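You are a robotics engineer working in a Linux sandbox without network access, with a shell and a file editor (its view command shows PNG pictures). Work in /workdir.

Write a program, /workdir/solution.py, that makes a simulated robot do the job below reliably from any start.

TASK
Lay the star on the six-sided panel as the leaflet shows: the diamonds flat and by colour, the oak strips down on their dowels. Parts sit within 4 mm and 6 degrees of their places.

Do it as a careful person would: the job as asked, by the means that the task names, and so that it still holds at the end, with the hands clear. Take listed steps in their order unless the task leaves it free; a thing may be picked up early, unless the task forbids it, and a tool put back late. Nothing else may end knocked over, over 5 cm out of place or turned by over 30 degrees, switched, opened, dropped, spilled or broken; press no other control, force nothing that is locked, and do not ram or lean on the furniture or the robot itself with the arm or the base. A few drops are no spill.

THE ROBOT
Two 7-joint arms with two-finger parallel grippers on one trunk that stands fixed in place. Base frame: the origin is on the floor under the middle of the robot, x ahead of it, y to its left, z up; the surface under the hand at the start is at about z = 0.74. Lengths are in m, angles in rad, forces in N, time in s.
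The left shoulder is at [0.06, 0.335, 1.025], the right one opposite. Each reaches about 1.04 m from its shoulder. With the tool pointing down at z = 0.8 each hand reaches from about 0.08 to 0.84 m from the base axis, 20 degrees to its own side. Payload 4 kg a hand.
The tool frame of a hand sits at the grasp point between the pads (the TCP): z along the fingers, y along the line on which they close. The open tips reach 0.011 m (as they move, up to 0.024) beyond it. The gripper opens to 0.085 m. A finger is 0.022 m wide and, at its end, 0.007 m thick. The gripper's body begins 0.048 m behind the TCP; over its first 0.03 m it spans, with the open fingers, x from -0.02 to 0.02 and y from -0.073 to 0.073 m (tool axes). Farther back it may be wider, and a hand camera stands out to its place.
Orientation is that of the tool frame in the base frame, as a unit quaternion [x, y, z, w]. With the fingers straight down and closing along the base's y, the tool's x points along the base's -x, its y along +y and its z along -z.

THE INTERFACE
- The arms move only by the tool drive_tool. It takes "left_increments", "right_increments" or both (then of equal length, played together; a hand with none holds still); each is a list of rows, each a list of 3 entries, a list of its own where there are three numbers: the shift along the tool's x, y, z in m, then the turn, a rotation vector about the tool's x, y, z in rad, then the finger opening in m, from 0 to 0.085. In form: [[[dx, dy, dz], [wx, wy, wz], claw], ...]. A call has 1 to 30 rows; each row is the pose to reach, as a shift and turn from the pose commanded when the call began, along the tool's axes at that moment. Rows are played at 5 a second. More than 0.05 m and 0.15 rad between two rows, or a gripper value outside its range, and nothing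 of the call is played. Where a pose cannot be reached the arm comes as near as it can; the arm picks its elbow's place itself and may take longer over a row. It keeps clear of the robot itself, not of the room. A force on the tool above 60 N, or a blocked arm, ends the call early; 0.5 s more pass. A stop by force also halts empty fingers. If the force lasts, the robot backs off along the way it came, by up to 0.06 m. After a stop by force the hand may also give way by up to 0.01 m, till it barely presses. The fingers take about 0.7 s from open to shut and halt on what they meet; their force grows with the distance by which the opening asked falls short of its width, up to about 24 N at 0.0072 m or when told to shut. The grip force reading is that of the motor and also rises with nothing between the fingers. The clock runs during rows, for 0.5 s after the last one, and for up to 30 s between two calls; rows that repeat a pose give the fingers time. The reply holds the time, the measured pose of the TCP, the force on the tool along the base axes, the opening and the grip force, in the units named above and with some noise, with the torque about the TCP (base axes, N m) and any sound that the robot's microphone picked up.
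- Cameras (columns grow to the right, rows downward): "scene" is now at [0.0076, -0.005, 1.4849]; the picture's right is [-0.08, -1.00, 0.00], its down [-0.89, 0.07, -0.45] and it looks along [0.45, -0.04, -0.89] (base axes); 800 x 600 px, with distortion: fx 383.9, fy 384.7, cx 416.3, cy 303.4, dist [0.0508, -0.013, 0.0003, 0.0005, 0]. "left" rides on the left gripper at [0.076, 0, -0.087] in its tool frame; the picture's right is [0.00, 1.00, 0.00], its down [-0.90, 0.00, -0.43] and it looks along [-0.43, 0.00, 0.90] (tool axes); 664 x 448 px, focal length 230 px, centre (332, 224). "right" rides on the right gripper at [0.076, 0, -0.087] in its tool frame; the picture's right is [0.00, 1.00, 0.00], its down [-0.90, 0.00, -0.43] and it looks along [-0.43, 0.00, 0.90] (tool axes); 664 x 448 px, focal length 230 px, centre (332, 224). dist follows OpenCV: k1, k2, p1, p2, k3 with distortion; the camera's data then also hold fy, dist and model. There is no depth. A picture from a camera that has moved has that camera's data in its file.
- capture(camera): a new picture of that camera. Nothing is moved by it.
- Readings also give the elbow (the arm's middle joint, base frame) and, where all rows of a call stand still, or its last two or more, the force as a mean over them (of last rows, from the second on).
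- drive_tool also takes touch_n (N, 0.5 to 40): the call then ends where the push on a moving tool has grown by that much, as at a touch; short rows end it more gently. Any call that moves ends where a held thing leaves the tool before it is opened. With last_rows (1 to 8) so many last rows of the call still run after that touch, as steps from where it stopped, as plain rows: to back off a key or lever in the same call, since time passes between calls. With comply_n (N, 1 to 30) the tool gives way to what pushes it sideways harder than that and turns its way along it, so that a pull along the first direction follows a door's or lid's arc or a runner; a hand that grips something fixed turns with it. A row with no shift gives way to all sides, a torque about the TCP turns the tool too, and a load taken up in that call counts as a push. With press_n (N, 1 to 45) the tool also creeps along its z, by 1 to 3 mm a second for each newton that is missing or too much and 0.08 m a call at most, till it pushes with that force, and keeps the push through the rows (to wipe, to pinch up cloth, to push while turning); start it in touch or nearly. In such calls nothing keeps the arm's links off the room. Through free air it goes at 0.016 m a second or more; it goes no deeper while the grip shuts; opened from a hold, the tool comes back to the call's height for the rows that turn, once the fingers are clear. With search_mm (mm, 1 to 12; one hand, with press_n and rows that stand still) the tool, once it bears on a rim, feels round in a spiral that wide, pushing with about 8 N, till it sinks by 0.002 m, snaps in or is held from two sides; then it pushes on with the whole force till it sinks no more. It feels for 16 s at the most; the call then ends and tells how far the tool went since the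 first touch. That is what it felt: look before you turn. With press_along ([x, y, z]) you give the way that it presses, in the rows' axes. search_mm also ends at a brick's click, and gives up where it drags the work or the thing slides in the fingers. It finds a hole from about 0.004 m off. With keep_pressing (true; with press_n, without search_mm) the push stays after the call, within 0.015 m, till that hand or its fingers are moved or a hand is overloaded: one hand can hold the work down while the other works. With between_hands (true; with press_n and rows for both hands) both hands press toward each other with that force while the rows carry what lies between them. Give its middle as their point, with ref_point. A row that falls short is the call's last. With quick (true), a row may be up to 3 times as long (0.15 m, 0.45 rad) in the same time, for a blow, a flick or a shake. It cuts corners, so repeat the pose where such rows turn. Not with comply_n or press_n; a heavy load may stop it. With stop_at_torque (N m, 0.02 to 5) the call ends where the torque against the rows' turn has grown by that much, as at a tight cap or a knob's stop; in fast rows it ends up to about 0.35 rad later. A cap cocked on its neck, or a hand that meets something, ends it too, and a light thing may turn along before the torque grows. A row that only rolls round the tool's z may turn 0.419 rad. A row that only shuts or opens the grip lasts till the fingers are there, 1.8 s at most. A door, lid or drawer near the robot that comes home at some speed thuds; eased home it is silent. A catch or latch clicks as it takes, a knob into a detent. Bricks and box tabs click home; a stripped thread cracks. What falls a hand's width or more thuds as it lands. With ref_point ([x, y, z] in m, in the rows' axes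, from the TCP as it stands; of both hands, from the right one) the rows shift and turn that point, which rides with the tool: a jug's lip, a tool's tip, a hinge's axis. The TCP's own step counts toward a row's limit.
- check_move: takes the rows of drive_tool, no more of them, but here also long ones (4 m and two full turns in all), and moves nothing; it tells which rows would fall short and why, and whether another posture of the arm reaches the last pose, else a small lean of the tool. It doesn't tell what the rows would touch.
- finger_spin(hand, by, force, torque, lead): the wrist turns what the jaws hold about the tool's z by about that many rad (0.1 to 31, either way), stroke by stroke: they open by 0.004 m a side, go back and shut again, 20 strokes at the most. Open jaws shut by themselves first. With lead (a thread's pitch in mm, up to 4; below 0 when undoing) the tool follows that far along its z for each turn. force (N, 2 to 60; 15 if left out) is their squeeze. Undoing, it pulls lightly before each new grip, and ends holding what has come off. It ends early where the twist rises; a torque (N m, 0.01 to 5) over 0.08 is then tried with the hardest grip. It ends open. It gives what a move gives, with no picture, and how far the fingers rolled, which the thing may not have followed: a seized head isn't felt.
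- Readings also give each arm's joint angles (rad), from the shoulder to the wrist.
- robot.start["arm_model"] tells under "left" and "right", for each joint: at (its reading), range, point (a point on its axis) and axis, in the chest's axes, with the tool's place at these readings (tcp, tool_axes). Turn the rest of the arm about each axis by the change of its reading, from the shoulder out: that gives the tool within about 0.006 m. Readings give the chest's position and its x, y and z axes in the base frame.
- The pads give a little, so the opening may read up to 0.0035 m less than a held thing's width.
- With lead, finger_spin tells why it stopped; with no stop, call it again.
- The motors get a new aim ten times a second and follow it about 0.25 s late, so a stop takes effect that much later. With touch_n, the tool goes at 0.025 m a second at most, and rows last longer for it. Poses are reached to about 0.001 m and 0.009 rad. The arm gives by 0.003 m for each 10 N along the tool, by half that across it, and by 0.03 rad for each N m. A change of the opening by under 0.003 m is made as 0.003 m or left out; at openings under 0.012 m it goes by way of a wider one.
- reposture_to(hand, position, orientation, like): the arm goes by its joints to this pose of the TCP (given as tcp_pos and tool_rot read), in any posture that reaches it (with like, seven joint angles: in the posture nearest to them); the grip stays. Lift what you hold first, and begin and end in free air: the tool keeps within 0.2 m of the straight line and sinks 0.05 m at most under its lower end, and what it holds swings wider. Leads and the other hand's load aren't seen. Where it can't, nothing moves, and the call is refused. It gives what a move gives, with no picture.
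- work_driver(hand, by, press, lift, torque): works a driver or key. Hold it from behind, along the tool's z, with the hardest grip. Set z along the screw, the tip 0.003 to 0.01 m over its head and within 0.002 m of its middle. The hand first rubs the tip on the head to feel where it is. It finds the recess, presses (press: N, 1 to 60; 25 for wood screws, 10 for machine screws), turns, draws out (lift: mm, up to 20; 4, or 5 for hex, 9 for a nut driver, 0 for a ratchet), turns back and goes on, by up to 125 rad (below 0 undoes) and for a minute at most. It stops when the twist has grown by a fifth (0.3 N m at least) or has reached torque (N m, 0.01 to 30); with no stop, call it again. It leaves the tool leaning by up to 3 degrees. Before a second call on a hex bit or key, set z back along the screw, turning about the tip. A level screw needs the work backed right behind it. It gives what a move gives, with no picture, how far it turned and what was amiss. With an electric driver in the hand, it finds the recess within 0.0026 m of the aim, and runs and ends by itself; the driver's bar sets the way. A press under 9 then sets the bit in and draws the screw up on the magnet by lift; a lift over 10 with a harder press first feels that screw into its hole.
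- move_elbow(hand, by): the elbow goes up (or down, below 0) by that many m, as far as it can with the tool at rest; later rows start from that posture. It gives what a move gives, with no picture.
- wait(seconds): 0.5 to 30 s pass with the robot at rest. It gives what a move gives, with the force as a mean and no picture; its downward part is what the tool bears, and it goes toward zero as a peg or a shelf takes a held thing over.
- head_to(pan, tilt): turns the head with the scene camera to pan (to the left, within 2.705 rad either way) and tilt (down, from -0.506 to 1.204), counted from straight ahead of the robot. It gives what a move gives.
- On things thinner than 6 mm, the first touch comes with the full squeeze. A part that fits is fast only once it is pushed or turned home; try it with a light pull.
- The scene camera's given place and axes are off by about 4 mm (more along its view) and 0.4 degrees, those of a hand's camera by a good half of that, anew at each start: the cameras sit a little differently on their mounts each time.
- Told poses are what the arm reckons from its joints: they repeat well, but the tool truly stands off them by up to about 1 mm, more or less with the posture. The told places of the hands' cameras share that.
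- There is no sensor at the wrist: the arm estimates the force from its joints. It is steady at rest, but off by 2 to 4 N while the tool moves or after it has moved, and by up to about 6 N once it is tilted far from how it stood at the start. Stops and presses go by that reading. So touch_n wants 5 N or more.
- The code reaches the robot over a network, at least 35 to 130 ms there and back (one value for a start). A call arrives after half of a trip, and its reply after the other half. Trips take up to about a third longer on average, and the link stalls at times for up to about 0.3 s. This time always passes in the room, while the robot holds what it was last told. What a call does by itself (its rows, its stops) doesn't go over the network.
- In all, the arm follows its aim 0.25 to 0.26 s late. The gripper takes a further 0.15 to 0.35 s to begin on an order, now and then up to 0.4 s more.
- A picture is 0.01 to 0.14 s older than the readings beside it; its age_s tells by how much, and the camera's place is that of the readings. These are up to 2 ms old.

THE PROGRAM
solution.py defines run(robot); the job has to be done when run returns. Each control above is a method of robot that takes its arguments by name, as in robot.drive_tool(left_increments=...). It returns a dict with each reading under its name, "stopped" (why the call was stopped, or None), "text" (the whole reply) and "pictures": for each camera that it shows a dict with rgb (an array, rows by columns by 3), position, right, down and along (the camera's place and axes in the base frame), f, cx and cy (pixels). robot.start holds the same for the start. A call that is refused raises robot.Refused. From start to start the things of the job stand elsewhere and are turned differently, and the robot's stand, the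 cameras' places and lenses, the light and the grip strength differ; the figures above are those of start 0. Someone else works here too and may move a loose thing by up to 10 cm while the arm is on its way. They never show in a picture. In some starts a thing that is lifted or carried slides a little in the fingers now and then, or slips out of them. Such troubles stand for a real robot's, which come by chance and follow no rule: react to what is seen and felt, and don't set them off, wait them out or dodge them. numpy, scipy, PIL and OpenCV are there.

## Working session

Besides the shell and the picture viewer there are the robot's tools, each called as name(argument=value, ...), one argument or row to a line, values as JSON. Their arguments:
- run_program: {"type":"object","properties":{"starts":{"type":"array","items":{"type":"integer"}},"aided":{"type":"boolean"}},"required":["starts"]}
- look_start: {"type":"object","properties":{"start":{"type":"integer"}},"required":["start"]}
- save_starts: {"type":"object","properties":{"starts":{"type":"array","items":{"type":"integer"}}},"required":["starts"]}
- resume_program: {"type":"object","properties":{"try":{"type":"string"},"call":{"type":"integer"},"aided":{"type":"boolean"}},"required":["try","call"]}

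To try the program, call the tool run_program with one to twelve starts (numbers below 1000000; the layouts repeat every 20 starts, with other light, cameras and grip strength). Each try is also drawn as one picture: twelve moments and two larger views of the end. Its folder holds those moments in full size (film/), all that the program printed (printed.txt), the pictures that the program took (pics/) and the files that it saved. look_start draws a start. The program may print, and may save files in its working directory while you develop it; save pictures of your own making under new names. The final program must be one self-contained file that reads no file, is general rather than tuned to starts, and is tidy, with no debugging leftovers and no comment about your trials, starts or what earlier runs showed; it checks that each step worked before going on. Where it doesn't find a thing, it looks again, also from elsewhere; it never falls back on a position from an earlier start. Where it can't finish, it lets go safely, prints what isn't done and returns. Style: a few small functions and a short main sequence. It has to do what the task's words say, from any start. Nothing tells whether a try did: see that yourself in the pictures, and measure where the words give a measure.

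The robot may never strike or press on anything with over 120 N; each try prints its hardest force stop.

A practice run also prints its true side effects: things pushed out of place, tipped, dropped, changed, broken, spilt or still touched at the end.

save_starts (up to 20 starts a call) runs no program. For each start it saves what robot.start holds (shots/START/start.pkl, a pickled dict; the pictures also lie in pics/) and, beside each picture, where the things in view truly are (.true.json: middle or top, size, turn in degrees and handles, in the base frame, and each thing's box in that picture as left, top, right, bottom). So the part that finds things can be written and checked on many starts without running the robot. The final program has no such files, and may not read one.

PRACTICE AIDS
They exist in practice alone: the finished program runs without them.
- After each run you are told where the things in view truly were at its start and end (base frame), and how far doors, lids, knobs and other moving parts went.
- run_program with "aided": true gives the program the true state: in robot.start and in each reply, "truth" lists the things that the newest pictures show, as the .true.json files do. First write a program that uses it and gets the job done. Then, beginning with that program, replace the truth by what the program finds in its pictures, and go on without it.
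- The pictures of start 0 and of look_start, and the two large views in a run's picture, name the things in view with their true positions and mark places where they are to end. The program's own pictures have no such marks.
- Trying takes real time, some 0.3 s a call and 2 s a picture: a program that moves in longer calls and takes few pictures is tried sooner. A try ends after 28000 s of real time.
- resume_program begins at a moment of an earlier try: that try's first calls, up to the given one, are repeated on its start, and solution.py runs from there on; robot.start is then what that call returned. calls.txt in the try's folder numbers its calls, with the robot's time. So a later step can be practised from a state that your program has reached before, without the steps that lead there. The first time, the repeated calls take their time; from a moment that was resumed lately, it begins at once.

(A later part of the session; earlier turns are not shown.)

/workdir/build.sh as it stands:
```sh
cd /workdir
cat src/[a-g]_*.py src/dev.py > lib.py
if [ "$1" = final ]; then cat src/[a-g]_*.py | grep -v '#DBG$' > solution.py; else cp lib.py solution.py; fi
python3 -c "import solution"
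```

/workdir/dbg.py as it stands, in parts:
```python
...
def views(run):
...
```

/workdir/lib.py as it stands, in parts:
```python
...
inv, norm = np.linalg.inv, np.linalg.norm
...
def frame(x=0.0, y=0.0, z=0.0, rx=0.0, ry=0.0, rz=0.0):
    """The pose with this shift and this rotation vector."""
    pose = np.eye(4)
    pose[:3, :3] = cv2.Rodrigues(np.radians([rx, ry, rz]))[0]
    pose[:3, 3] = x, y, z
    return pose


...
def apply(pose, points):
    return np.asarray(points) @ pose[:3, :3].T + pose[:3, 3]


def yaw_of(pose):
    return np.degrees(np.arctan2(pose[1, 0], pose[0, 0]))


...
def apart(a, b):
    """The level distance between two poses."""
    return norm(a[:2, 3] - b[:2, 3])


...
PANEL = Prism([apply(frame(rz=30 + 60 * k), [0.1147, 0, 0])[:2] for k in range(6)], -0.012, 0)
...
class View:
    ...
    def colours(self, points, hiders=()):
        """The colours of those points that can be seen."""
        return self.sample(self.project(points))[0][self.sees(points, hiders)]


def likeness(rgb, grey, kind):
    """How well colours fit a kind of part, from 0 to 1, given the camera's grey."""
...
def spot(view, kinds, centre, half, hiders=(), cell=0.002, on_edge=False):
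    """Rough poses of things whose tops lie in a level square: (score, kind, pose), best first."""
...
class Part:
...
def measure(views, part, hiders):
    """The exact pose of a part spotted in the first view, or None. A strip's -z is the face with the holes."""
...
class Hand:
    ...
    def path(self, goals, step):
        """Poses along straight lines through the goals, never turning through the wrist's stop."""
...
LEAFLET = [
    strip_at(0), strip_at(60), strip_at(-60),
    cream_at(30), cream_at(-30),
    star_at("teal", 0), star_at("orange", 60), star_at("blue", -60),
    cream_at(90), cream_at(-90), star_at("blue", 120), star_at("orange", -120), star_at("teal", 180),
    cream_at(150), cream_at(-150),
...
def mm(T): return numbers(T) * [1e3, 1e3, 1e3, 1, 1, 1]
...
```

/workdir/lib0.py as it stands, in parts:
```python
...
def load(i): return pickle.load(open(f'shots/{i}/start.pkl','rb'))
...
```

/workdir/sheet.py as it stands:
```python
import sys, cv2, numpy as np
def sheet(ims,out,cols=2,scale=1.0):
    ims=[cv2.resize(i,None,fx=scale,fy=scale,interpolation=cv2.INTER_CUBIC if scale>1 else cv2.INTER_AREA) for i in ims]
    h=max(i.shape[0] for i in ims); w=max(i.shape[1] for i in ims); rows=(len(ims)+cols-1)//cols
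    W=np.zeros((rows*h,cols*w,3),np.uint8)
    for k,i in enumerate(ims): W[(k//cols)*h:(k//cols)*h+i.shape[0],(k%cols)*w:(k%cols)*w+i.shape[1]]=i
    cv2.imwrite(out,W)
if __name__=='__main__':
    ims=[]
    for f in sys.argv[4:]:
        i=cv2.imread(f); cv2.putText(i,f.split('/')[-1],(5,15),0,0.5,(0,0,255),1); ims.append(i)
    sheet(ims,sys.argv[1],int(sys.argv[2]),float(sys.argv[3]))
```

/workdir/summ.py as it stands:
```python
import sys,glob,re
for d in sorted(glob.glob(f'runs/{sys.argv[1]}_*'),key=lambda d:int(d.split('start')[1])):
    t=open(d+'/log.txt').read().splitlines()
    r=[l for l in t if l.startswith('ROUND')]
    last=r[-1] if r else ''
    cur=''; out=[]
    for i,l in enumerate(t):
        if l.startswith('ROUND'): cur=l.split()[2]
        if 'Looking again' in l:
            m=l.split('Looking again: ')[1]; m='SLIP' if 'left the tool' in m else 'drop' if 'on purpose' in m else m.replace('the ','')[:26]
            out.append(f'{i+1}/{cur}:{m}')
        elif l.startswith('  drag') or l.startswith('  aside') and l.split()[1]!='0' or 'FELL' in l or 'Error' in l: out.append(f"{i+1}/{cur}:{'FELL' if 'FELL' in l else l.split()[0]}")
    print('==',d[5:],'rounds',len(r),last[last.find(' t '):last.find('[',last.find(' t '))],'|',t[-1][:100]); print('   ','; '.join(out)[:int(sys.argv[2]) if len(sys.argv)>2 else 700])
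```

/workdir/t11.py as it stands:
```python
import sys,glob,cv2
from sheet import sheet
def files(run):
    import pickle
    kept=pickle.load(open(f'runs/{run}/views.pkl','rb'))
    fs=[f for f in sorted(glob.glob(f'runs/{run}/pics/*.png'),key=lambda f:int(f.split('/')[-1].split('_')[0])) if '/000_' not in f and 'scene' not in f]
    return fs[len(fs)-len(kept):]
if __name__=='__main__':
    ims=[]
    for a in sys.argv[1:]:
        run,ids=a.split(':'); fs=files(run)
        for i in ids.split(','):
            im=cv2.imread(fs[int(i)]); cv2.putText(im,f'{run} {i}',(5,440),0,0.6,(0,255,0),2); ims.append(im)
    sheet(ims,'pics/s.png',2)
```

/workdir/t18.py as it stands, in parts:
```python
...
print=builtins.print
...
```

```bash
cd /workdir && cat > t19.py <<'E'
from dbg import *
np.set_printoptions(precision=2,suppress=True,linewidth=200)
V=views('024_start31')
for i in (222,225,241,242):
    v=V[i]; print(i,v.grey)
    for xy in (0.617,-0.343),(0.572,-0.413),(0.663,-0.482):
        c=np.array([*xy,0.763])
        P=c+np.random.default_rng(0).uniform(-.002,.002,(20,3))*[1,1,0]
        col=v.colours(P)
        if len(col):
            m=np.median(col,0); r,g,b=np.log(m/v.grey+3); print('   strip',xy,m,'redder %.2f yellower %.2f'%(r-g,g-b), L.likeness(m[None],v.grey,'oak'))
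    for xy in (0.5,-0.3),(0.55,-0.33),(0.5,-0.42),(0.53,-0.37):
        c=np.array([*xy,0.747])
        P=c+np.random.default_rng(0).uniform(-.01,.01,(20,3))*[1,1,0]
        col=v.colours(P)
        if len(col):
            m=np.median(col,0); r,g,b=np.log(m/v.grey+3); print('   board',xy,m,'redder %.2f yellower %.2f'%(r-g,g-b), L.likeness(m[None],v.grey,'oak'))
    S=L.spot(v,['oak'],np.array([0.6,-0.4,0.763]),0.17)
    print([(round(float(s[0]),2),(s[2][:2,3]*1e3).round(),round(L.yaw_of(s[2]))) for s in S[:6]])
E
python3 t19.py; cat t17.py t18.py | head -60; ls shots | head -30; ls runs | wc -l; du -sh runs
```

```text
222 [0.95 1.   1.04]
   strip (0.617, -0.343) [254.38 226.47 140.97] redder 0.17 yellower 0.50 [0.52]
   strip (0.572, -0.413) [254.32 254.61 172.73] redder 0.05 yellower 0.42 [0.]
   strip (0.663, -0.482) [254.65 242.71 149.3 ] redder 0.10 yellower 0.52 [0.12]
   board (0.5, -0.3) [254.22 241.27 178.23] redder 0.10 yellower 0.34 [0.]
   board (0.55, -0.33) [254.4  240.95 178.14] redder 0.11 yellower 0.34 [0.]
   board (0.5, -0.42) [254.34 236.67 177.5 ] redder 0.12 yellower 0.32 [0.]
   board (0.53, -0.37) [254.59 246.   184.13] redder 0.09 yellower 0.32 [0.]
[(0.32, array([ 656., -482.]), 5), (0.26, array([ 618., -344.]), -90), (0.24, array([ 604., -340.]), -90), (0.17, array([ 558., -410.]), -90)]
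225 [0.95 1.   1.04]
   strip (0.617, -0.343) [254.51 254.48 168.41] redder 0.05 yellower 0.45 [0.]
   strip (0.572, -0.413) [254.94 254.89 211.62] redder 0.05 yellower 0.22 [0.]
   board (0.5, -0.3) [254.39 254.39 195.54] redder 0.05 yellower 0.30 [0.]
   board (0.55, -0.33) [254.23 254.02 191.03] redder 0.05 yellower 0.32 [0.]
   board (0.5, -0.42) [254.37 253.98 207.24] redder 0.05 yellower 0.24 [0.]
   board (0.53, -0.37) [254.61 253.88 200.12] redder 0.06 yellower 0.27 [0.]
[(0.18, array([ 612., -340.]), -90)]
241 [0.95 1.   1.04]
   strip (0.617, -0.343) [253.98 242.72 151.28] redder 0.10 yellower 0.50 [0.01]
   strip (0.572, -0.413) [254.83 254.98 191.38] redder 0.05 yellower 0.32 [0.]
   strip (0.663, -0.482) [255.   253.49 155.55] redder 0.06 yellower 0.52 [0.]
   board (0.5, -0.3) [254.51 254.15 192.77] redder 0.05 yellower 0.31 [0.]
   board (0.55, -0.33) [254.51 249.61 185.52] redder 0.07 yellower 0.33 [0.]
   board (0.5, -0.42) [254.84 250.87 188.12] redder 0.07 yellower 0.32 [0.]
   board (0.53, -0.37) [254.27 252.22 188.88] redder 0.06 yellower 0.32 [0.]
[(0.29, array([ 602., -340.]), -90), (0.21, array([ 556., -410.]), -90), (0.21, array([ 652., -480.]), 0)]
242 [0.95 1.   1.04]
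   strip (0.617, -0.343) [253.92 254.6  172.33] redder 0.05 yellower 0.42 [0.]
   strip (0.572, -0.413) [254.68 254.62 217.13] redder 0.05 yellower 0.20 [0.]
   board (0.5, -0.3) [254.63 254.1  196.17] redder 0.05 yellower 0.29 [0.]
   board (0.55, -0.33) [254.59 254.43 196.08] redder 0.05 yellower 0.30 [0.]
   board (0.5, -0.42) [254.42 254.38 209.48] redder 0.05 yellower 0.23 [0.]
   board (0.53, -0.37) [254.04 253.69 202.84] redder 0.05 yellower 0.26 [0.]
[(0.17, array([ 612., -342.]), -90)]
from dbg import *
import time,sys
from lib import *
def by_colour(views, part, count=3000, keep=60):
    dice = np.random.default_rng(0)
    maps = [cv2.GaussianBlur(likeness(view.image, view.grey, part.kind).astype(np.float32), (0, 0), 1.5) for view in views]
    turns, middles = Rotation.random(count, random_state=0), np.tile(part.pose[:3, 3], (count, 1))
    for size in 1, .5, .35, .25, .15, .1:
        turns = turns * Rotation.from_rotvec(dice.normal(0, 0.6 * size, (count, 3)))
        middles = middles + dice.normal(0, 0.01 * size, (count, 3))
        points = part.shape.points[::4] @ turns.inv().as_matrix() + middles[:, None]
        score = sum(cv2.remap(m, view.project(points).astype(np.float32), None, cv2.INTER_LINEAR).mean(1) for view, m in zip(views, maps))
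        best = np.argsort(-score)[:keep]; 
        pick = np.repeat(best, count // keep); turns, middles = turns[pick], middles[pick]
    return [frame(*m, *t) for m, t in zip(middles[::count // keep], turns[::count // keep].as_rotvec(degrees=True))]
def search_colour(views, part, hiders):
    spread, dice = np.array([0.003, 0.003, 0.004, 12, 6, 3]), np.random.default_rng(0)
    g=by_colour(views, part)
    pose, fits = best_fit(views, part.shape, g, spread, hiders)
    for _ in range(3):
        pose, fits = best_fit(views, part.shape, [pose]+[pose @ frame(*dice.normal(0, 0.6, 6) * spread) for k in range(2)], spread, hiders)
    return pose,fits
def search_grow(views, part, hiders):
    ray = part.pose[:3, 3] - views[0].pose[:3, 3]
    turns = [frame(rx=angle) for angle in ((0, 90, 180, -90) if part.kind == "oak" else (0, 0))]
    if part.roll and part.kind != "oak":    # its top looks the same whichever way it slants
        turns = [frame(x=-0.0118), frame(x=0.0118, ry=180)]
    spread, dice = np.array([0.003, 0.003, 0.004, 12, 6, 3]), np.random.default_rng(0)
    pose = part.pose
    for attempt in range(40):
        rises = np.linspace(-0.009, 0.027, 5)
        s=np.array([.003,.003,.003,15,15,15])*np.sqrt(attempt)*.6
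        wide = [frame(*ray / ray[2] * rise) @ part.pose @ frame(*dice.normal(0, 1, 6) * s) @ turn
                for rise in rises for turn in turns]
        pose, fits = best_fit(views, part.shape, [pose, *wide], spread, hiders)
        for _ in range(3):
            near = [pose @ frame(*dice.normal(0, 0.6, 6) * spread) @ inv(turns[0]) @ turn for turn in turns]
            pose, fits = best_fit(views, part.shape, [pose, *near], spread, hiders)
        if fits.sum() > (0.75-0.005*attempt) * len(fits):
            break
    return pose, fits
f=eval(sys.argv[1])
cases=pickle.load(open('tilted.pkl','rb')); ok=0; T=0; out=[]
for n,c in enumerate(cases):
    hid=[(L.PANEL,c['panel'],-0.0005)]+[(L.LEAFLET[i].shape,c['panel']@L.LEAFLET[i].pose,-0.0005) for i in c['laid']]
    t=time.time(); part=L.Part(c['kind'],c['guess'][2]); pose,fits=f(c['views'],part,hid); t=time.time()-t; T+=t
    err=L.norm(pose[:3,3]-c['c'])*1e3; ok+=err<3
    if err>=3: out.append(' '.join(map(str,(n,c['run'],c['a'],c['kind'],'edge' if part.roll else 'flat',round(c['guess'][0],2),'err',round(err,1),'fit',round(fits.mean(),2),round(t,1)))))
import builtins
builtins.print(sys.argv[1],ok,len(cases),round(T),*out,sep='\n')
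from dbg import *
import time,sys,builtins
from lib import *
print=builtins.print
cases=pickle.load(open('tilted.pkl','rb'))
ids=[4,6,9,11,13,19,20,24,25,26,5,7,22]
def trial(spread,scat,reaches,N=12):
    res=[];t=time.time()
    for n in ids:
        c=cases[n]; views=c['views']; dice=np.random.default_rng(1)
0
1
10
11
12
13
14
15
16
17
18
19
2
3
4
5
6
7
8
9
66
3.2G	runs
```

```bash
cd /workdir && cat t9.py mk_meas.py; grep -n grey runs/02[12]_start31/log.txt; python3 summ.py 023 1500 | head -4; python3 summ.py 024 3000 | head -2
```

```text
from dbg import *
import sys, time, io, contextlib
cases=pickle.load(open('meas.pkl','rb')); cur=None
np.set_printoptions(precision=1,suppress=True,linewidth=200)
means=[]
for n,c in enumerate(cases):
    if len(sys.argv)>1 and not eval(sys.argv[1]): continue
    if c['run']!=cur: cur=c['run']; V=views(cur)
    vs=[V[c['a']],V[c['b']]]; hid=[(L.PANEL,c['panel'],-0.0005)]+[(L.LEAFLET[i].shape,c['panel']@L.LEAFLET[i].pose,-0.0005) for i in c['laid']]
    t=time.time()
    with contextlib.redirect_stdout(io.StringIO()): p=L.measure(vs,L.Part(c['kind'],c['guess']),hid)
    t=time.time()-t
    if p is None: print(n,cur,c['kind'],'NONE',c['old'],round(t,1)); continue
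    P=L.Part(c['kind'],p); f=L.fit_pose(vs,P.shape,p,np.full(6,1e-4),hid,(2,))[1]; means.append(f.mean())
    if f.mean()<0.75 or L.tilt_of(P.upright)>4 or t>3 or P.roll or L.norm(L.mm(p)[:3]-c['old'][:3])>1.5: print(n,cur,c['kind'],L.mm(P.upright),'roll',P.roll,'old',np.array(c['old']),round(f.mean(),2),len(f),round(t,1))
print(np.percentile(means,[0,5,10,25,50,100]).round(2).tolist())
"""collect measure cases: (run, view a, view b, kind, spotted pose, measured pose, hiders state)"""
from dbg import *
import re, sys, glob, pickle, os
F=lambda v:L.frame(v[0]/1e3,v[1]/1e3,v[2]/1e3,*v[3:])
cases=pickle.load(open('meas.pkl','rb')) if os.path.exists('meas.pkl') else []
for d in sorted(glob.glob(f'runs/{sys.argv[1]}_*')):
    run=d[5:]; V=views(run); B=pickle.load(open(d+'/bench.pkl','rb')); seen=[]; k=-1
    for l in open(d+'/log.txt'):
        if l.startswith('ROUND'): k+=1
        if l.startswith('  view'): seen.append(int(l.split()[1]))
        if l.startswith('  measure'):
            kind=l.split()[1]; v=[float(x) for x in re.findall(r'-?\d+\.?\d*',l.split('[')[1].split(']')[0])]
            st=B[k]; a,b=seen[-2:]; onp=L.apart(F(v),st['panel'])<0.13
            sp=[s for dz in ((0.014,0.023,0.032) if onp else (0.002,)) for s in L.spot(V[a],[kind],[v[0]/1e3,v[1]/1e3,st['home'][2,3]+dz],0.09) if L.apart(s[2],F(v))<0.04]
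            if not sp: print('nospot',run,l); continue
            cases.append(dict(run=run,a=a,b=b,kind=kind,guess=max(sp,key=lambda s:s[0])[2],old=v,panel=st['panel'],laid=st['laid'],home=st['home']))
pickle.dump(cases,open('meas.pkl','wb')); print(len(cases))
runs/021_start31/log.txt:6:grey [93.32 95.91 97.36]
== 023_start31 rounds 58  t 2086.5 cpu 494  | Not laid: {'cream': 3, 'blue': 1, 'orange': 1, 'teal': 1, 'oak': 3}
    55/0:FELL; 141/4:drop; 163/4:drag; 183/4:drag; 204/4:drag; 223/4:part could not be made out; 259/4:part is not where it was; 278/4:drag; 298/4:drop; 318/4:drag; 337/4:drag; 356/4:part could not be made out; 379/4:drop; 397/4:part could not be made out; 417/4:drag; 440/4:drop; 455/4:part is not where it was; 523/6:fingers missed part; 596/7:FELL; 619/8:drop; 642/1:drag; 668/8:drop; 693/8:drop; 715/8:FELL; 717/8:fingers missed part; 718/8:FELL; 743/8:drop; 759/8:part is not where it was; 783/8:part could not be made out; 799/8:part is not where it was; 826/8:drop; 892/9:part is not where it was; 916/9:part could not be made out; 940/9:part could not be made out; 956/9:FELL; 957/9:hand did not arrive; 983/9:drop; 1018/9:part would not go down; 1021/9:drop; 1056/9:part would not go down; 1082/9:drop; 1133/9:drag; 1191/9:part would not go down; 1226/6:part would not go down; 1229/6:drop; 1254/9:drop; 1290/6:part would not go down; 1314/6:drag; 1332/9:part is not where it was; 1358/9:drop; 1379/9:part is not where it was
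== 023_start33 rounds 42  t 1573.6 cpu 405  | Not laid: {'teal': 1, 'cream': 2, 'oak': 3}
    53/0:drop; 90/1:drop; 176/4:drop; 200/4:FELL; 295/8:part could not be made out; 310/8:part is not where it was; 362/9:drop; 472/11:SLIP; 530/11:FELL; 586/12:drop; 610/12:part is not where it was; 634/12:part could not be made out; 653/12:part is not where it was; 677/12:part could not be made out; 696/12:part is not where it was; 720/12:part is not where it was; 744/12:part is not where it was; 768/12:part could not be made out; 787/12:part is not where it was; 807/12:part is not where it was; 831/12:part is not where it was; 855/12:part could not be made out; 874/12:part is not where it was; 898/12:part is not where it was; 922/12:part is not where it was; 942/12:part is not where it was; 966/12:part is not where it was; 993/12:fingers missed part
== 024_start31 rounds 74  t 2978.3 cpu 1122  | Not laid: {'oak': 3}
    145/3:drop; 159/3:part is not where it was; 179/3:drag; 197/3:part is not where it was; 237/3:fingers missed part; 257/3:it is a laid part that loo; 270/3:part is not where it was; 288/3:drop; 427/8:FELL; 428/8:hand did not arrive; 452/8:drag; 476/8:fingers missed part; 495/8:part is not where it was; 510/8:part is not where it was; 533/8:part could not be made out; 557/8:drag; 575/8:part is not where it was; 657/10:drop; 710/10:drag; 730/10:part is not where it was; 755/10:drop; 781/10:drag; 917/13:part is not where it was; 943/13:part could not be made out; 966/13:part is not where it was; 988/13:part is not where it was; 1008/13:part is not where it was; 1061/14:part is not where it was; 1089/14:it is a laid part that loo; 1119/12:drag; 1176/15:part is not where it was; 1198/15:part is not where it was; 1226/15:it is a laid part that loo; 1250/15:part is not where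 it was; 1274/15:part is not where it was; 1301/15:part is not where it was; 1332/15:part is not where it was; 1355/15:part is not where it was; 1383/15:part is not where it was; 1412/15:part is not where it was; 1440/15:part is not where it was; 1469/15:part is not where it was; 1497/15:part is not where it was; 1526/15:part is not where it was; 1563/15:drop; 1587/15:part is not where it was; 1617/15:drag; 1651/15:drag; 1675/15:part is not where it was; 1721/2:part would not go down; 1751/15:it is a laid part that loo; 1780/15:it is a laid part that loo; 1804/15:part is not where it was; 1827/15:part is not where it was; 1851/15:part is not where it was; 1873/15:part is not where it was
```

```bash
cd /workdir && python3 t11.py 024_start31:8,9,10,11,30,31 2>&1 | tail -3; sed -n 1,60p runs/024_start31/log.txt
```

```text
unwound left 7.2 [ 420.    359.9  1050.1    -0.12    0.12   59.75] [-0.49  0.17 -0.48  1.68  0.08  1.31  2.1 ] [0.12 0.37 1.44]
unwound right 23.4 [ 419.9  -360.   1050.     -0.24   -0.    -59.9 ] [-0.43  0.16 -0.41  1.68  0.07  1.31  2.1 ] [ 0.12 -0.36  1.44]
panel score 0.76517504
  view 0 left 36.0
  view 1 left 47.3
  view 2 left 51.9
calibrated left [ 485.96 -126.97  760.6    -0.     -0.      0.27] [-2.24  1.58 -3.37 -0.08  0.01  0.02] 0.9358002210142393
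grey [95.84 97.93 99.64]
  view 3 left 54.6
   spot oak 0.76 [615.96 229.03 754.6  -90.  ] 
   spot cream 0.74 [489.96  67.03 754.6  -25.  ] 
   spot oak 0.74 [571.96 157.03 754.6  -90.  ] 
   spot cream 0.73 [489.96 163.03 754.6  -30.  ] 
   spot blue 0.65 [505.96 289.03 754.6   80.  ] 
   spot oak 0.57 [661.96  39.03 754.6   85.  ] 
  view 4 left 64.2
   spot orange 0.71 [385.96 163.03 754.6  -30.  ] 
   spot cream 0.69 [363.96 275.03 754.6   15.  ] 
panel score 0.78352386
  view 5 right 82.3
  view 6 right 93.4
  view 7 right 98.0
calibrated right [ 485.4  -128.25  761.     -0.     -0.      0.1 ] [ 1.24  0.85 -5.72  0.14 -0.05 -0.03] 0.9654424365781273
grey [139.74 147.39 153.34]
  view 8 right 100.7
   spot teal 0.7 [ 523.4  -304.25  755.    -10.  ] 
   spot blue 0.67 [ 489.4  -418.25  755.    -25.  ] 
   spot cream 0.39 [ 505.4  -544.25  755.    -85.  ] 
   spot cream 0.36 [ 561.4  -192.25  776.     30.  ] 
   spot cream 0.34 [ 559.4  -116.25  785.    -90.  ] 
   spot cream 0.28 [ 507.4  -216.25  767.     35.  ] 
  view 9 right 109.6
   spot cream 0.69 [ 347.4  -306.25  755.     80.  ] 
   spot cream 0.6 [ 341.4  -420.25  755.     40.  ] 
   spot teal 0.51 [ 379.4  -554.25  755.     65.  ] 
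  view 10 right 119.8
  view 11 right 121.7
  panel [ 485.31 -128.16  761.25   -0.02   -0.03   -0.01] 269 0.93
ROUND place 0 oak laid 0 loose 14 missing ['oak', 'orange'] t 121.7 cpu 36 [ 0.06  0.82 -0.83  1.41  0.62  1.18  2.09]
  grasp 0.09997113966751811 90.0 0.008 [  0.   0.  25.   0.  -0. 180.]
  view 12 left 133.2
   spot oak 0.71 [571.96 157.03 755.   -90.  ] 
  grasp 0.09997113966751811 90.0 0.011 [  0.   0.  25.   0.  -0. 180.]
  view 13 left 137.8
   holes [1.17 1.04 0.94 1.34]
  measure oak [572.38 157.92 756.16   0.79  -0.75 -89.81] roll 0 fit 0.8
   edges oak [(116, 0.82), (87, 0.8)] colour 124 1.0
  grasp 0.10090840579972195 90.0 0.0105 [  0.   0.  25.   0.  -0. 180.]
  gripped 0.016 [ 0.02 -0.82 -1.14 -0.    0.16 -0.22]
  view 14 left 148.3
  view 15 left 150.1
  hold [ 0.25 -0.21 -0.58  0.02 -0.04 -0.04] z 26.1 [50.88 14.49 38.84 50.44 41.37 33.14 19.62] 0.016   edges oak [(63, 0.84)]
  panel [ 486.1  -127.51  760.55    0.04    0.01    0.27] 231 0.9
  down [0. 0.] [ 0.35 -0.3  -0.2  -0.14 -0.16 -0.17] entry 11.0 0.003
  pressed -0.04
  view 16 left 172.6
  view 17 left 174.5
  panel [ 486.55 -127.27  760.88    0.03    0.      0.2 ] 275 0.79
  placed 0 oak [-0.12  0.1   0.14  0.57  0.33  0.38] [0.61 0.54]   edges oak [(99, 0.75), (116, 0.87)] colour 124 1.0
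   spot orange 0.29 [320.55   2.73 755.    75.  ] 
```

View /workdir/pics/s.png

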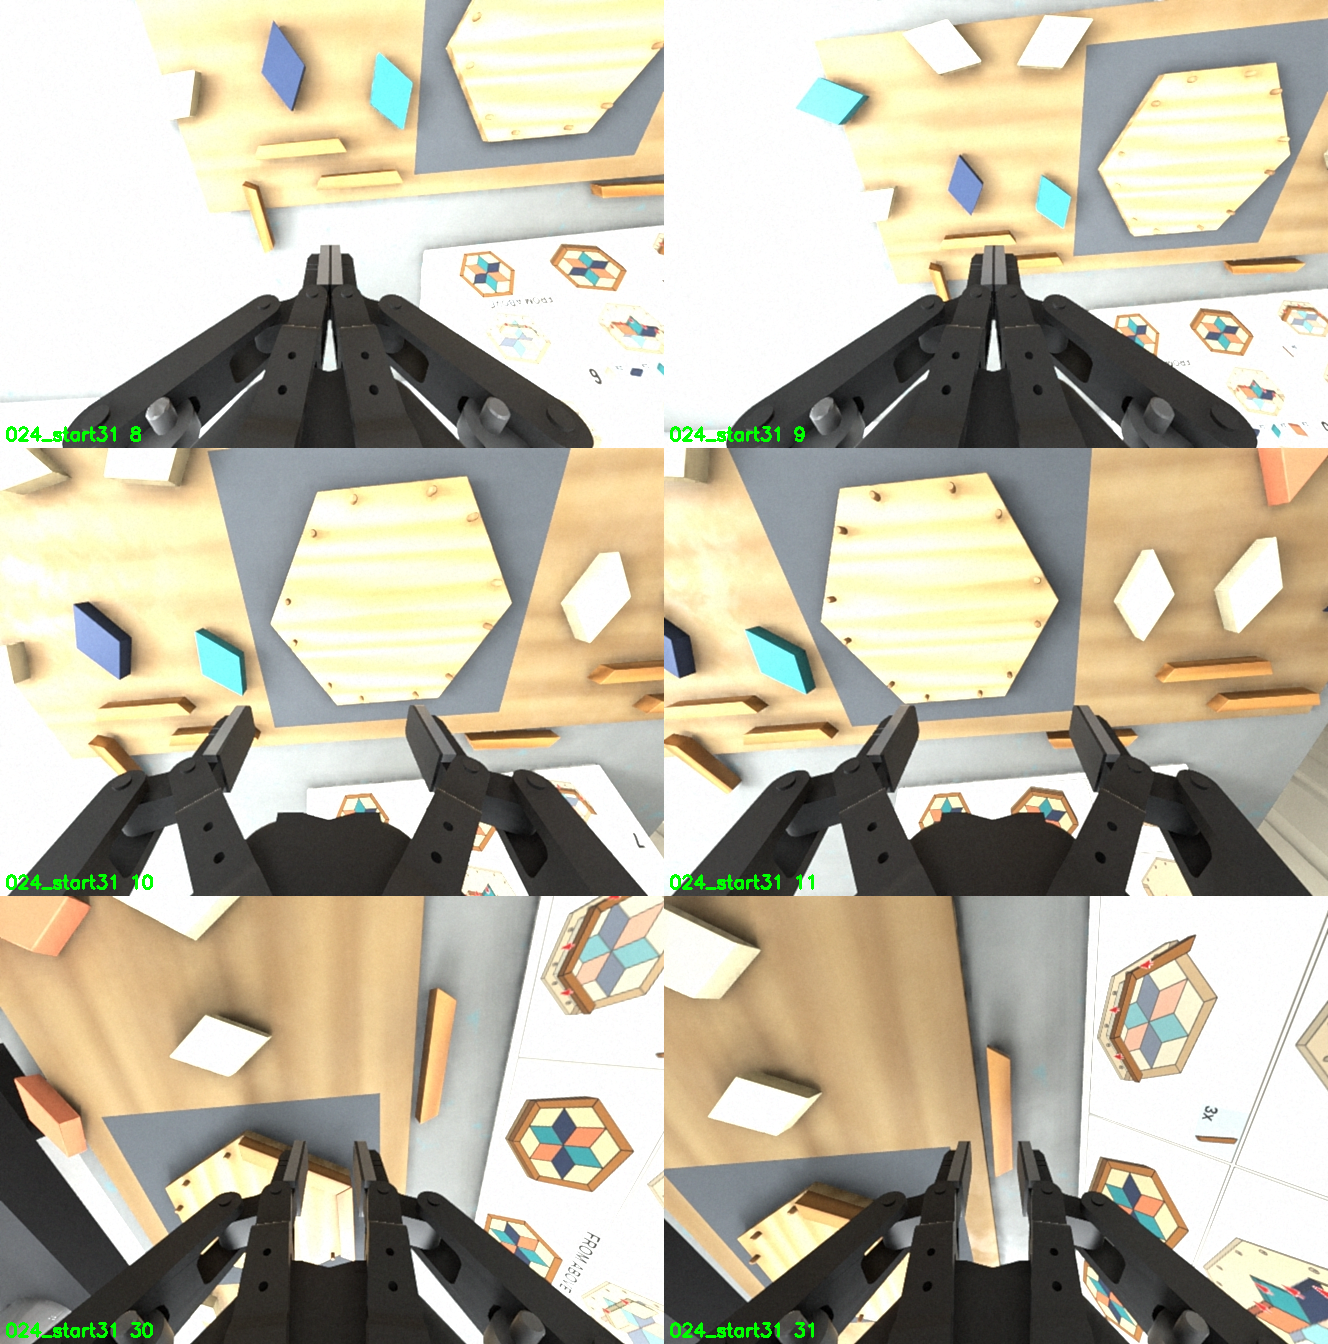

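```bash
cd /workdir && sh build.sh && cat > t20.py <<'E'
"""gain test: spot + measure on brightened/darkened pictures"""
from dbg import *
import sys, time, io, contextlib, builtins, copy, os
from collections import Counter, defaultdict
np.set_printoptions(precision=1,suppress=True,linewidth=200)
if not os.path.exists('gain.pkl'):
    cases=pickle.load(open('meas.pkl','rb')); cur=None; out=[]
    for c in cases:
        if c['run']!=cur: cur=c['run']; V=views(cur)
        vs=[]
        for v in (V[c['a']],V[c['b']]):
            w=copy.copy(v); w.image=None; vs.append(w)
        out.append(dict(c,views=vs))
    pickle.dump(out,open('gain.pkl','wb'))
cases=pickle.load(open('gain.pkl','rb'))
gain=float(sys.argv[1]); kinds=sys.argv[2].split(','); do_measure=len(sys.argv)>3
def lit(v,g):
    w=copy.copy(v); w.image=cv2.GaussianBlur(np.clip(v.rgb.astype(np.float32)*g,0,254.6),(0,0),0.6); return w
res=defaultdict(list); ghosts=Counter(); wrong=Counter()
for n,c in enumerate(cases):
    if c['kind'] not in kinds: continue
    vs=[lit(v,gain) for v in c['views']]; true=np.array(c['old'][:3])/1e3
    if L.norm(true[:2]-c['panel'][:2,3])<0.13: continue
    cov=[(L.PANEL,c['panel']@L.frame(z=0.012),0)]
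    S=L.spot(vs[0],L.KIT,[*true[:2],c['home'][2,3]+0.002],0.17,cov)
    S0=L.spot(lit(c['views'][0],1),L.KIT,[*true[:2],c['home'][2,3]+0.002],0.17,cov)
    for s in S:
        if s[0]>0.27 and not any(o[1]==s[1] and o[0]>0.2 and L.apart(o[2],s[2])<0.04 for o in S0):
            o=[o for o in S0 if o[0]>0.4 and L.apart(o[2],s[2])<0.03]
            ghosts[s[1],o[0][1] if o else '-']+=1
    near=[s for s in S if s[1]==c['kind'] and L.norm(s[2][:2,3]-true[:2])<0.035]
    sc=near[0][0] if near else 0; ok=None
    if do_measure and sc>0.27:
        hid=[(L.PANEL,c['panel'],-0.0005)]+[(L.LEAFLET[i].shape,c['panel']@L.LEAFLET[i].pose,-0.0005) for i in c['laid']]
        with contextlib.redirect_stdout(io.StringIO()): p=L.measure(vs,L.Part(c['kind'],near[0][2],tuple(s[2] for s in near[1:] if s[0]>0.22)),hid)
        ok=p is not None and L.norm(p[:3,3]-true)<0.002 and not L.Part(c['kind'],p).roll
        if not ok: builtins.print(n,c['run'],c['a'],c['kind'],round(float(sc),2),None if p is None else (L.mm(L.Part(c['kind'],p).upright),L.Part(c['kind'],p).roll),np.array(c['old']))
    res[c['kind']].append((sc,ok))
for k,r in res.items():
    s=np.array([x[0] for x in r]); builtins.print(gain,k,len(r),'scores',np.percentile(s,[0,5,10,25,50]).round(2).tolist(),'lost',(s<=0.27).sum(),'badmeas',sum(x[1] is not None and not x[1] for x in r))
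builtins.print('ghosts',dict(ghosts))
E
time python3 t20.py 1.0 oak,cream,orange,teal,blue; (python3 t20.py 1.7 oak,cream,orange,teal,blue > o0.txt & python3 t20.py 0.6 oak,cream,orange,teal,blue > o1.txt; wait; cat o0.txt o1.txt)
```

```text
1.0 oak 65 scores [0.27, 0.35, 0.39, 0.48, 0.59] lost 0 badmeas 0
1.0 cream 58 scores [0.29, 0.55, 0.57, 0.61, 0.66] lost 0 badmeas 0
1.0 teal 19 scores [0.65, 0.67, 0.69, 0.71, 0.73] lost 0 badmeas 0
1.0 orange 18 scores [0.6, 0.61, 0.63, 0.65, 0.68] lost 0 badmeas 0
1.0 blue 18 scores [0.54, 0.61, 0.64, 0.65, 0.67] lost 0 badmeas 0
ghosts {}
Still running in the background as job /tmp/bash_jobs.1000/79b425f9cab9 (pid 6138).
real	5m35.899s
user	5m28.816s
sys	0m1.871s
```

```bash
cd /workdir && cat o0.txt o1.txt; nproc; uptime
```

```text
1.7 oak 65 scores [0.0, 0.0, 0.07, 0.2, 0.3] lost 27 badmeas 0
1.7 cream 58 scores [0.35, 0.42, 0.47, 0.53, 0.6] lost 0 badmeas 0
1.7 teal 19 scores [0.59, 0.61, 0.61, 0.66, 0.7] lost 0 badmeas 0
1.7 orange 18 scores [0.0, 0.0, 0.0, 0.0, 0.0] lost 18 badmeas 0
1.7 blue 18 scores [0.55, 0.62, 0.65, 0.66, 0.68] lost 0 badmeas 0
ghosts {('cream', 'teal'): 1, ('cream', 'orange'): 7, ('cream', '-'): 23}
0.6 oak 65 scores [0.25, 0.31, 0.37, 0.45, 0.55] lost 1 badmeas 0
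0.6 cream 58 scores [0.0, 0.0, 0.18, 0.58, 0.64] lost 7 badmeas 0
0.6 teal 19 scores [0.63, 0.65, 0.68, 0.7, 0.72] lost 0 badmeas 0
0.6 orange 18 scores [0.59, 0.6, 0.63, 0.65, 0.67] lost 0 badmeas 0
0.6 blue 18 scores [0.52, 0.59, 0.61, 0.64, 0.66] lost 0 badmeas 0
ghosts {}
2
 22:42:36 up  7:22,  0 users,  load average: 1.62, 1.53, 1.18
```

```bash
cd /workdir && cat > t21.py <<'E'
from dbg import *
import sys
np.set_printoptions(precision=2,suppress=True,linewidth=200)
for run in sys.argv[1:]:
    V=views(run); B=pickle.load(open(f'runs/{run}/bench.pkl','rb')); P=B[-1]['panel']
    mat=L.apply(P,L.PANEL.rim*[1.17,1.17,1])
    for side in 'left','right':
        rows=[]
        for i,v in enumerate(V):
            if v.side!=side: continue
            c=v.colours(mat,[(L.PANEL,P@L.frame(z=0.016),0.002),(L.PANEL,P,0.002)])
            fing=v.rgb[400:440,290:370].reshape(-1,3).mean()
            rows.append((i,v.rgb.mean(),np.median(c[:,1]) if len(c)>10 else np.nan,(v.rgb[...,0]>250).mean(),v.width,fing))
        r=np.array(rows)
        print(run,side,len(r),'mean',np.percentile(r[:,1],[0,10,50,90,100]).round(),'mat',np.nanpercentile(r[:,2],[0,10,50,90,100]).round(),'clip',np.percentile(r[:,3],[10,50,90]),'body',np.percentile(r[:,5],[0,10,50,90,100]).round())
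E
python3 t21.py 024_start31 021_start31 024_start33 024_start57 021_start22 020_start3
```

```text
024_start31 left 122 mean [ 78.  98. 110. 122. 132.] mat [ 68.  77.  96. 106. 127.] clip [0.   0.   0.04] body [20. 25. 36. 42. 67.]
024_start31 right 231 mean [126. 153. 168. 194. 204.] mat [ 87. 133. 147. 160. 175.] clip [0.24 0.34 0.53] body [32. 37. 45. 54. 66.]Traceback (most recent call last):
  File "/workdir/t21.py", line 5, in <module>
    V=views(run); B=pickle.load(open(f'runs/{run}/bench.pkl','rb')); P=B[-1]['panel']
                                ~~~~^^^^^^^^^^^^^^^^^^^^^^^^^^^^^^
FileNotFoundError: [Errno 2] No such file or directory: 'runs/021_start31/bench.pkl'
```

```bash
cd /workdir && python3 - <<'E'
import glob,cv2,numpy as np
for d in sorted(glob.glob('shots/*'),key=lambda d:int(d.split('/')[1])):
    out=[]
    for s in 'left','right','scene':
        im=cv2.imread(glob.glob(d+f'/pics/*{s}.png')[0]); out.append((round(im.mean()),round(float((im[...,2]>250).mean()),2)))
    print(d,out)
E
grep -H "^grey" runs/*/log.txt | sed 's/runs.//; s/.log.txt:grey//' | awk '{gsub(/[\[\]]/,""); if ($3>103) print}'
```

```text
shots/0 [(113, 0.0), (111, 0.0), (124, 0.0)]
shots/1 [(144, 0.09), (142, 0.02), (128, 0.0)]
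shots/2 [(114, 0.0), (119, 0.0), (137, 0.01)]
shots/3 [(87, 0.0), (137, 0.03), (161, 0.09)]
shots/4 [(119, 0.07), (152, 0.13), (141, 0.0)]
shots/5 [(99, 0.0), (118, 0.0), (123, 0.0)]
shots/6 [(124, 0.1), (127, 0.03), (139, 0.03)]
shots/7 [(127, 0.06), (138, 0.02), (160, 0.06)]
shots/8 [(111, 0.0), (139, 0.03), (130, 0.0)]
shots/9 [(129, 0.06), (113, 0.0), (151, 0.0)]
shots/10 [(119, 0.04), (125, 0.0), (143, 0.02)]
shots/11 [(130, 0.1), (136, 0.01), (144, 0.01)]
shots/12 [(106, 0.0), (139, 0.04), (126, 0.01)]
shots/13 [(105, 0.0), (106, 0.0), (121, 0.0)]
shots/14 [(113, 0.01), (114, 0.0), (140, 0.0)]
shots/15 [(96, 0.0), (117, 0.0), (133, 0.0)]
shots/16 [(107, 0.0), (115, 0.0), (129, 0.0)]
shots/17 [(108, 0.01), (104, 0.0), (135, 0.0)]
shots/18 [(114, 0.02), (108, 0.0), (116, 0.0)]
shots/19 [(114, 0.0), (120, 0.01), (133, 0.0)]
021_start22 108.34 108.81 108.09
021_start24 106.29 112.11 117.58
021_start36 102.61 104.61 100.38
021_start36 112.66 117.33 116.65
023_start31 106.66 109.44 110.69
023_start31 145.85 153.6  159.4 
024_start31 139.74 147.39 153.34
```

save_starts(
  starts=[500,501,502,503,504,505,506,507,508,509,510,511,512,513,514,515,516,517,518,519],
)

```text
shots/500: start.pkl, pics/000_scene.true.json, pics/000_right.true.json, pics/000_left.true.json
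shots/501: start.pkl, pics/000_scene.true.json, pics/000_right.true.json, pics/000_left.true.json
shots/502: start.pkl, pics/000_scene.true.json, pics/000_right.true.json, pics/000_left.true.json
shots/503: start.pkl, pics/000_scene.true.json, pics/000_right.true.json, pics/000_left.true.json
shots/504: start.pkl, pics/000_scene.true.json, pics/000_right.true.json, pics/000_left.true.json
shots/505: start.pkl, pics/000_scene.true.json, pics/000_right.true.json, pics/000_left.true.json
shots/506: start.pkl, pics/000_scene.true.json, pics/000_right.true.json, pics/000_left.true.json
shots/507: start.pkl, pics/000_scene.true.json, pics/000_right.true.json, pics/000_left.true.json
shots/508: start.pkl, pics/000_scene.true.json, pics/000_right.true.json, pics/000_left.true.json
shots/509: start.pkl, pics/000_scene.true.json, pics/000_right.true.json, pics/000_left.true.json
shots/510: start.pkl, pics/000_scene.true.json, pics/000_right.true.json, pics/000_left.true.json
shots/511: start.pkl, pics/000_scene.true.json, pics/000_right.true.json, pics/000_left.true.json
shots/512: start.pkl, pics/000_scene.true.json, pics/000_right.true.json, pics/000_left.true.json
shots/513: start.pkl, pics/000_scene.true.json, pics/000_right.true.json, pics/000_left.true.json
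shots/514: start.pkl, pics/000_scene.true.json, pics/000_right.true.json, pics/000_left.true.json
shots/515: start.pkl, pics/000_scene.true.json, pics/000_right.true.json, pics/000_left.true.json
shots/516: start.pkl, pics/000_scene.true.json, pics/000_right.true.json, pics/000_left.true.json
shots/517: start.pkl, pics/000_scene.true.json, pics/000_right.true.json, pics/000_left.true.json
shots/518: start.pkl, pics/000_scene.true.json, pics/000_right.true.json, pics/000_left.true.json
shots/519: start.pkl, pics/000_scene.true.json, pics/000_right.true.json, pics/000_left.true.json
```

save_starts(
  starts=[520,521,522,523,524,525,526,527,528,529,530,531,532,533,534,535,536,537,538,539],
)

```text
shots/520: start.pkl, pics/000_scene.true.json, pics/000_right.true.json, pics/000_left.true.json
shots/521: start.pkl, pics/000_scene.true.json, pics/000_right.true.json, pics/000_left.true.json
shots/522: start.pkl, pics/000_scene.true.json, pics/000_right.true.json, pics/000_left.true.json
shots/523: start.pkl, pics/000_scene.true.json, pics/000_right.true.json, pics/000_left.true.json
shots/524: start.pkl, pics/000_scene.true.json, pics/000_right.true.json, pics/000_left.true.json
shots/525: start.pkl, pics/000_scene.true.json, pics/000_right.true.json, pics/000_left.true.json
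shots/526: start.pkl, pics/000_scene.true.json, pics/000_right.true.json, pics/000_left.true.json
shots/527: start.pkl, pics/000_scene.true.json, pics/000_right.true.json, pics/000_left.true.json
shots/528: start.pkl, pics/000_scene.true.json, pics/000_right.true.json, pics/000_left.true.json
shots/529: start.pkl, pics/000_scene.true.json, pics/000_right.true.json, pics/000_left.true.json
shots/530: start.pkl, pics/000_scene.true.json, pics/000_right.true.json, pics/000_left.true.json
shots/531: start.pkl, pics/000_scene.true.json, pics/000_right.true.json, pics/000_left.true.json
shots/532: start.pkl, pics/000_scene.true.json, pics/000_right.true.json, pics/000_left.true.json
shots/533: start.pkl, pics/000_scene.true.json, pics/000_right.true.json, pics/000_left.true.json
shots/534: start.pkl, pics/000_scene.true.json, pics/000_right.true.json, pics/000_left.true.json
shots/535: start.pkl, pics/000_scene.true.json, pics/000_right.true.json, pics/000_left.true.json
shots/536: start.pkl, pics/000_scene.true.json, pics/000_right.true.json, pics/000_left.true.json
shots/537: start.pkl, pics/000_scene.true.json, pics/000_right.true.json, pics/000_left.true.json
shots/538: start.pkl, pics/000_scene.true.json, pics/000_right.true.json, pics/000_left.true.json
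shots/539: start.pkl, pics/000_scene.true.json, pics/000_right.true.json, pics/000_left.true.json
```

save_starts(
  starts=[540,541,542,543,544,545,546,547,548,549,550,551,552,553,554,555,556,557,558,31],
)

```text
shots/540: start.pkl, pics/000_scene.true.json, pics/000_right.true.json, pics/000_left.true.json
shots/541: start.pkl, pics/000_scene.true.json, pics/000_right.true.json, pics/000_left.true.json
shots/542: start.pkl, pics/000_scene.true.json, pics/000_right.true.json, pics/000_left.true.json
shots/543: start.pkl, pics/000_scene.true.json, pics/000_right.true.json, pics/000_left.true.json
shots/544: start.pkl, pics/000_scene.true.json, pics/000_right.true.json, pics/000_left.true.json
shots/545: start.pkl, pics/000_scene.true.json, pics/000_right.true.json, pics/000_left.true.json
shots/546: start.pkl, pics/000_scene.true.json, pics/000_right.true.json, pics/000_left.true.json
shots/547: start.pkl, pics/000_scene.true.json, pics/000_right.true.json, pics/000_left.true.json
shots/548: start.pkl, pics/000_scene.true.json, pics/000_right.true.json, pics/000_left.true.json
shots/549: start.pkl, pics/000_scene.true.json, pics/000_right.true.json, pics/000_left.true.json
shots/550: start.pkl, pics/000_scene.true.json, pics/000_right.true.json, pics/000_left.true.json
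shots/551: start.pkl, pics/000_scene.true.json, pics/000_right.true.json, pics/000_left.true.json
shots/552: start.pkl, pics/000_scene.true.json, pics/000_right.true.json, pics/000_left.true.json
shots/553: start.pkl, pics/000_scene.true.json, pics/000_right.true.json, pics/000_left.true.json
shots/554: start.pkl, pics/000_scene.true.json, pics/000_right.true.json, pics/000_left.true.json
shots/555: start.pkl, pics/000_scene.true.json, pics/000_right.true.json, pics/000_left.true.json
shots/556: start.pkl, pics/000_scene.true.json, pics/000_right.true.json, pics/000_left.true.json
shots/557: start.pkl, pics/000_scene.true.json, pics/000_right.true.json, pics/000_left.true.json
shots/558: start.pkl, pics/000_scene.true.json, pics/000_right.true.json, pics/000_left.true.json
shots/31: start.pkl, pics/000_scene.true.json, pics/000_right.true.json, pics/000_left.true.json
```

```bash
cd /workdir && python3 - <<'E'
import glob,cv2,numpy as np
from sheet import sheet
rows=[]
for d in sorted(glob.glob('shots/*'),key=lambda d:int(d.split('/')[1])):
    for s in 'left','right':
        f=glob.glob(d+f'/pics/*{s}.png')[0]; im=cv2.imread(f); rows.append((round(im.mean()),round(float((im[...,2]>250).mean()),2),d[6:],s,f))
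rows.sort()
print([r[:4] for r in rows[:8]]); print([r[:4] for r in rows[-20:]])
ims=[]
for r in rows[:2]+rows[-6:]:
    im=cv2.imread(r[4]); cv2.putText(im,f'{r[2]} {r[3]} {r[0]}',(5,440),0,0.6,(0,255,0),2); ims.append(im)
sheet(ims,'pics/s.png',2)
E
```

```text
[(87, 0.0, '3', 'left'), (89, 0.0, '516', 'left'), (90, 0.0, '508', 'right'), (90, 0.0, '529', 'left'), (91, 0.0, '501', 'left'), (96, 0.0, '15', 'left'), (98, 0.0, '517', 'left'), (98, 0.0, '530', 'left')]
[(140, 0.15, '554', 'left'), (141, 0.07, '544', 'left'), (142, 0.02, '1', 'right'), (143, 0.02, '527', 'right'), (143, 0.04, '518', 'right'), (143, 0.08, '509', 'right'), (144, 0.09, '1', 'left'), (144, 0.11, '521', 'right'), (146, 0.11, '535', 'right'), (148, 0.06, '545', 'right'), (148, 0.09, '517', 'right'), (150, 0.19, '528', 'right'), (151, 0.12, '510', 'right'), (152, 0.13, '4', 'right'), (156, 0.09, '550', 'right'), (157, 0.13, '554', 'right'), (159, 0.16, '549', 'left'), (162, 0.15, '514', 'right'), (172, 0.25, '538', 'right'), (203, 0.6, '31', 'right')]
```

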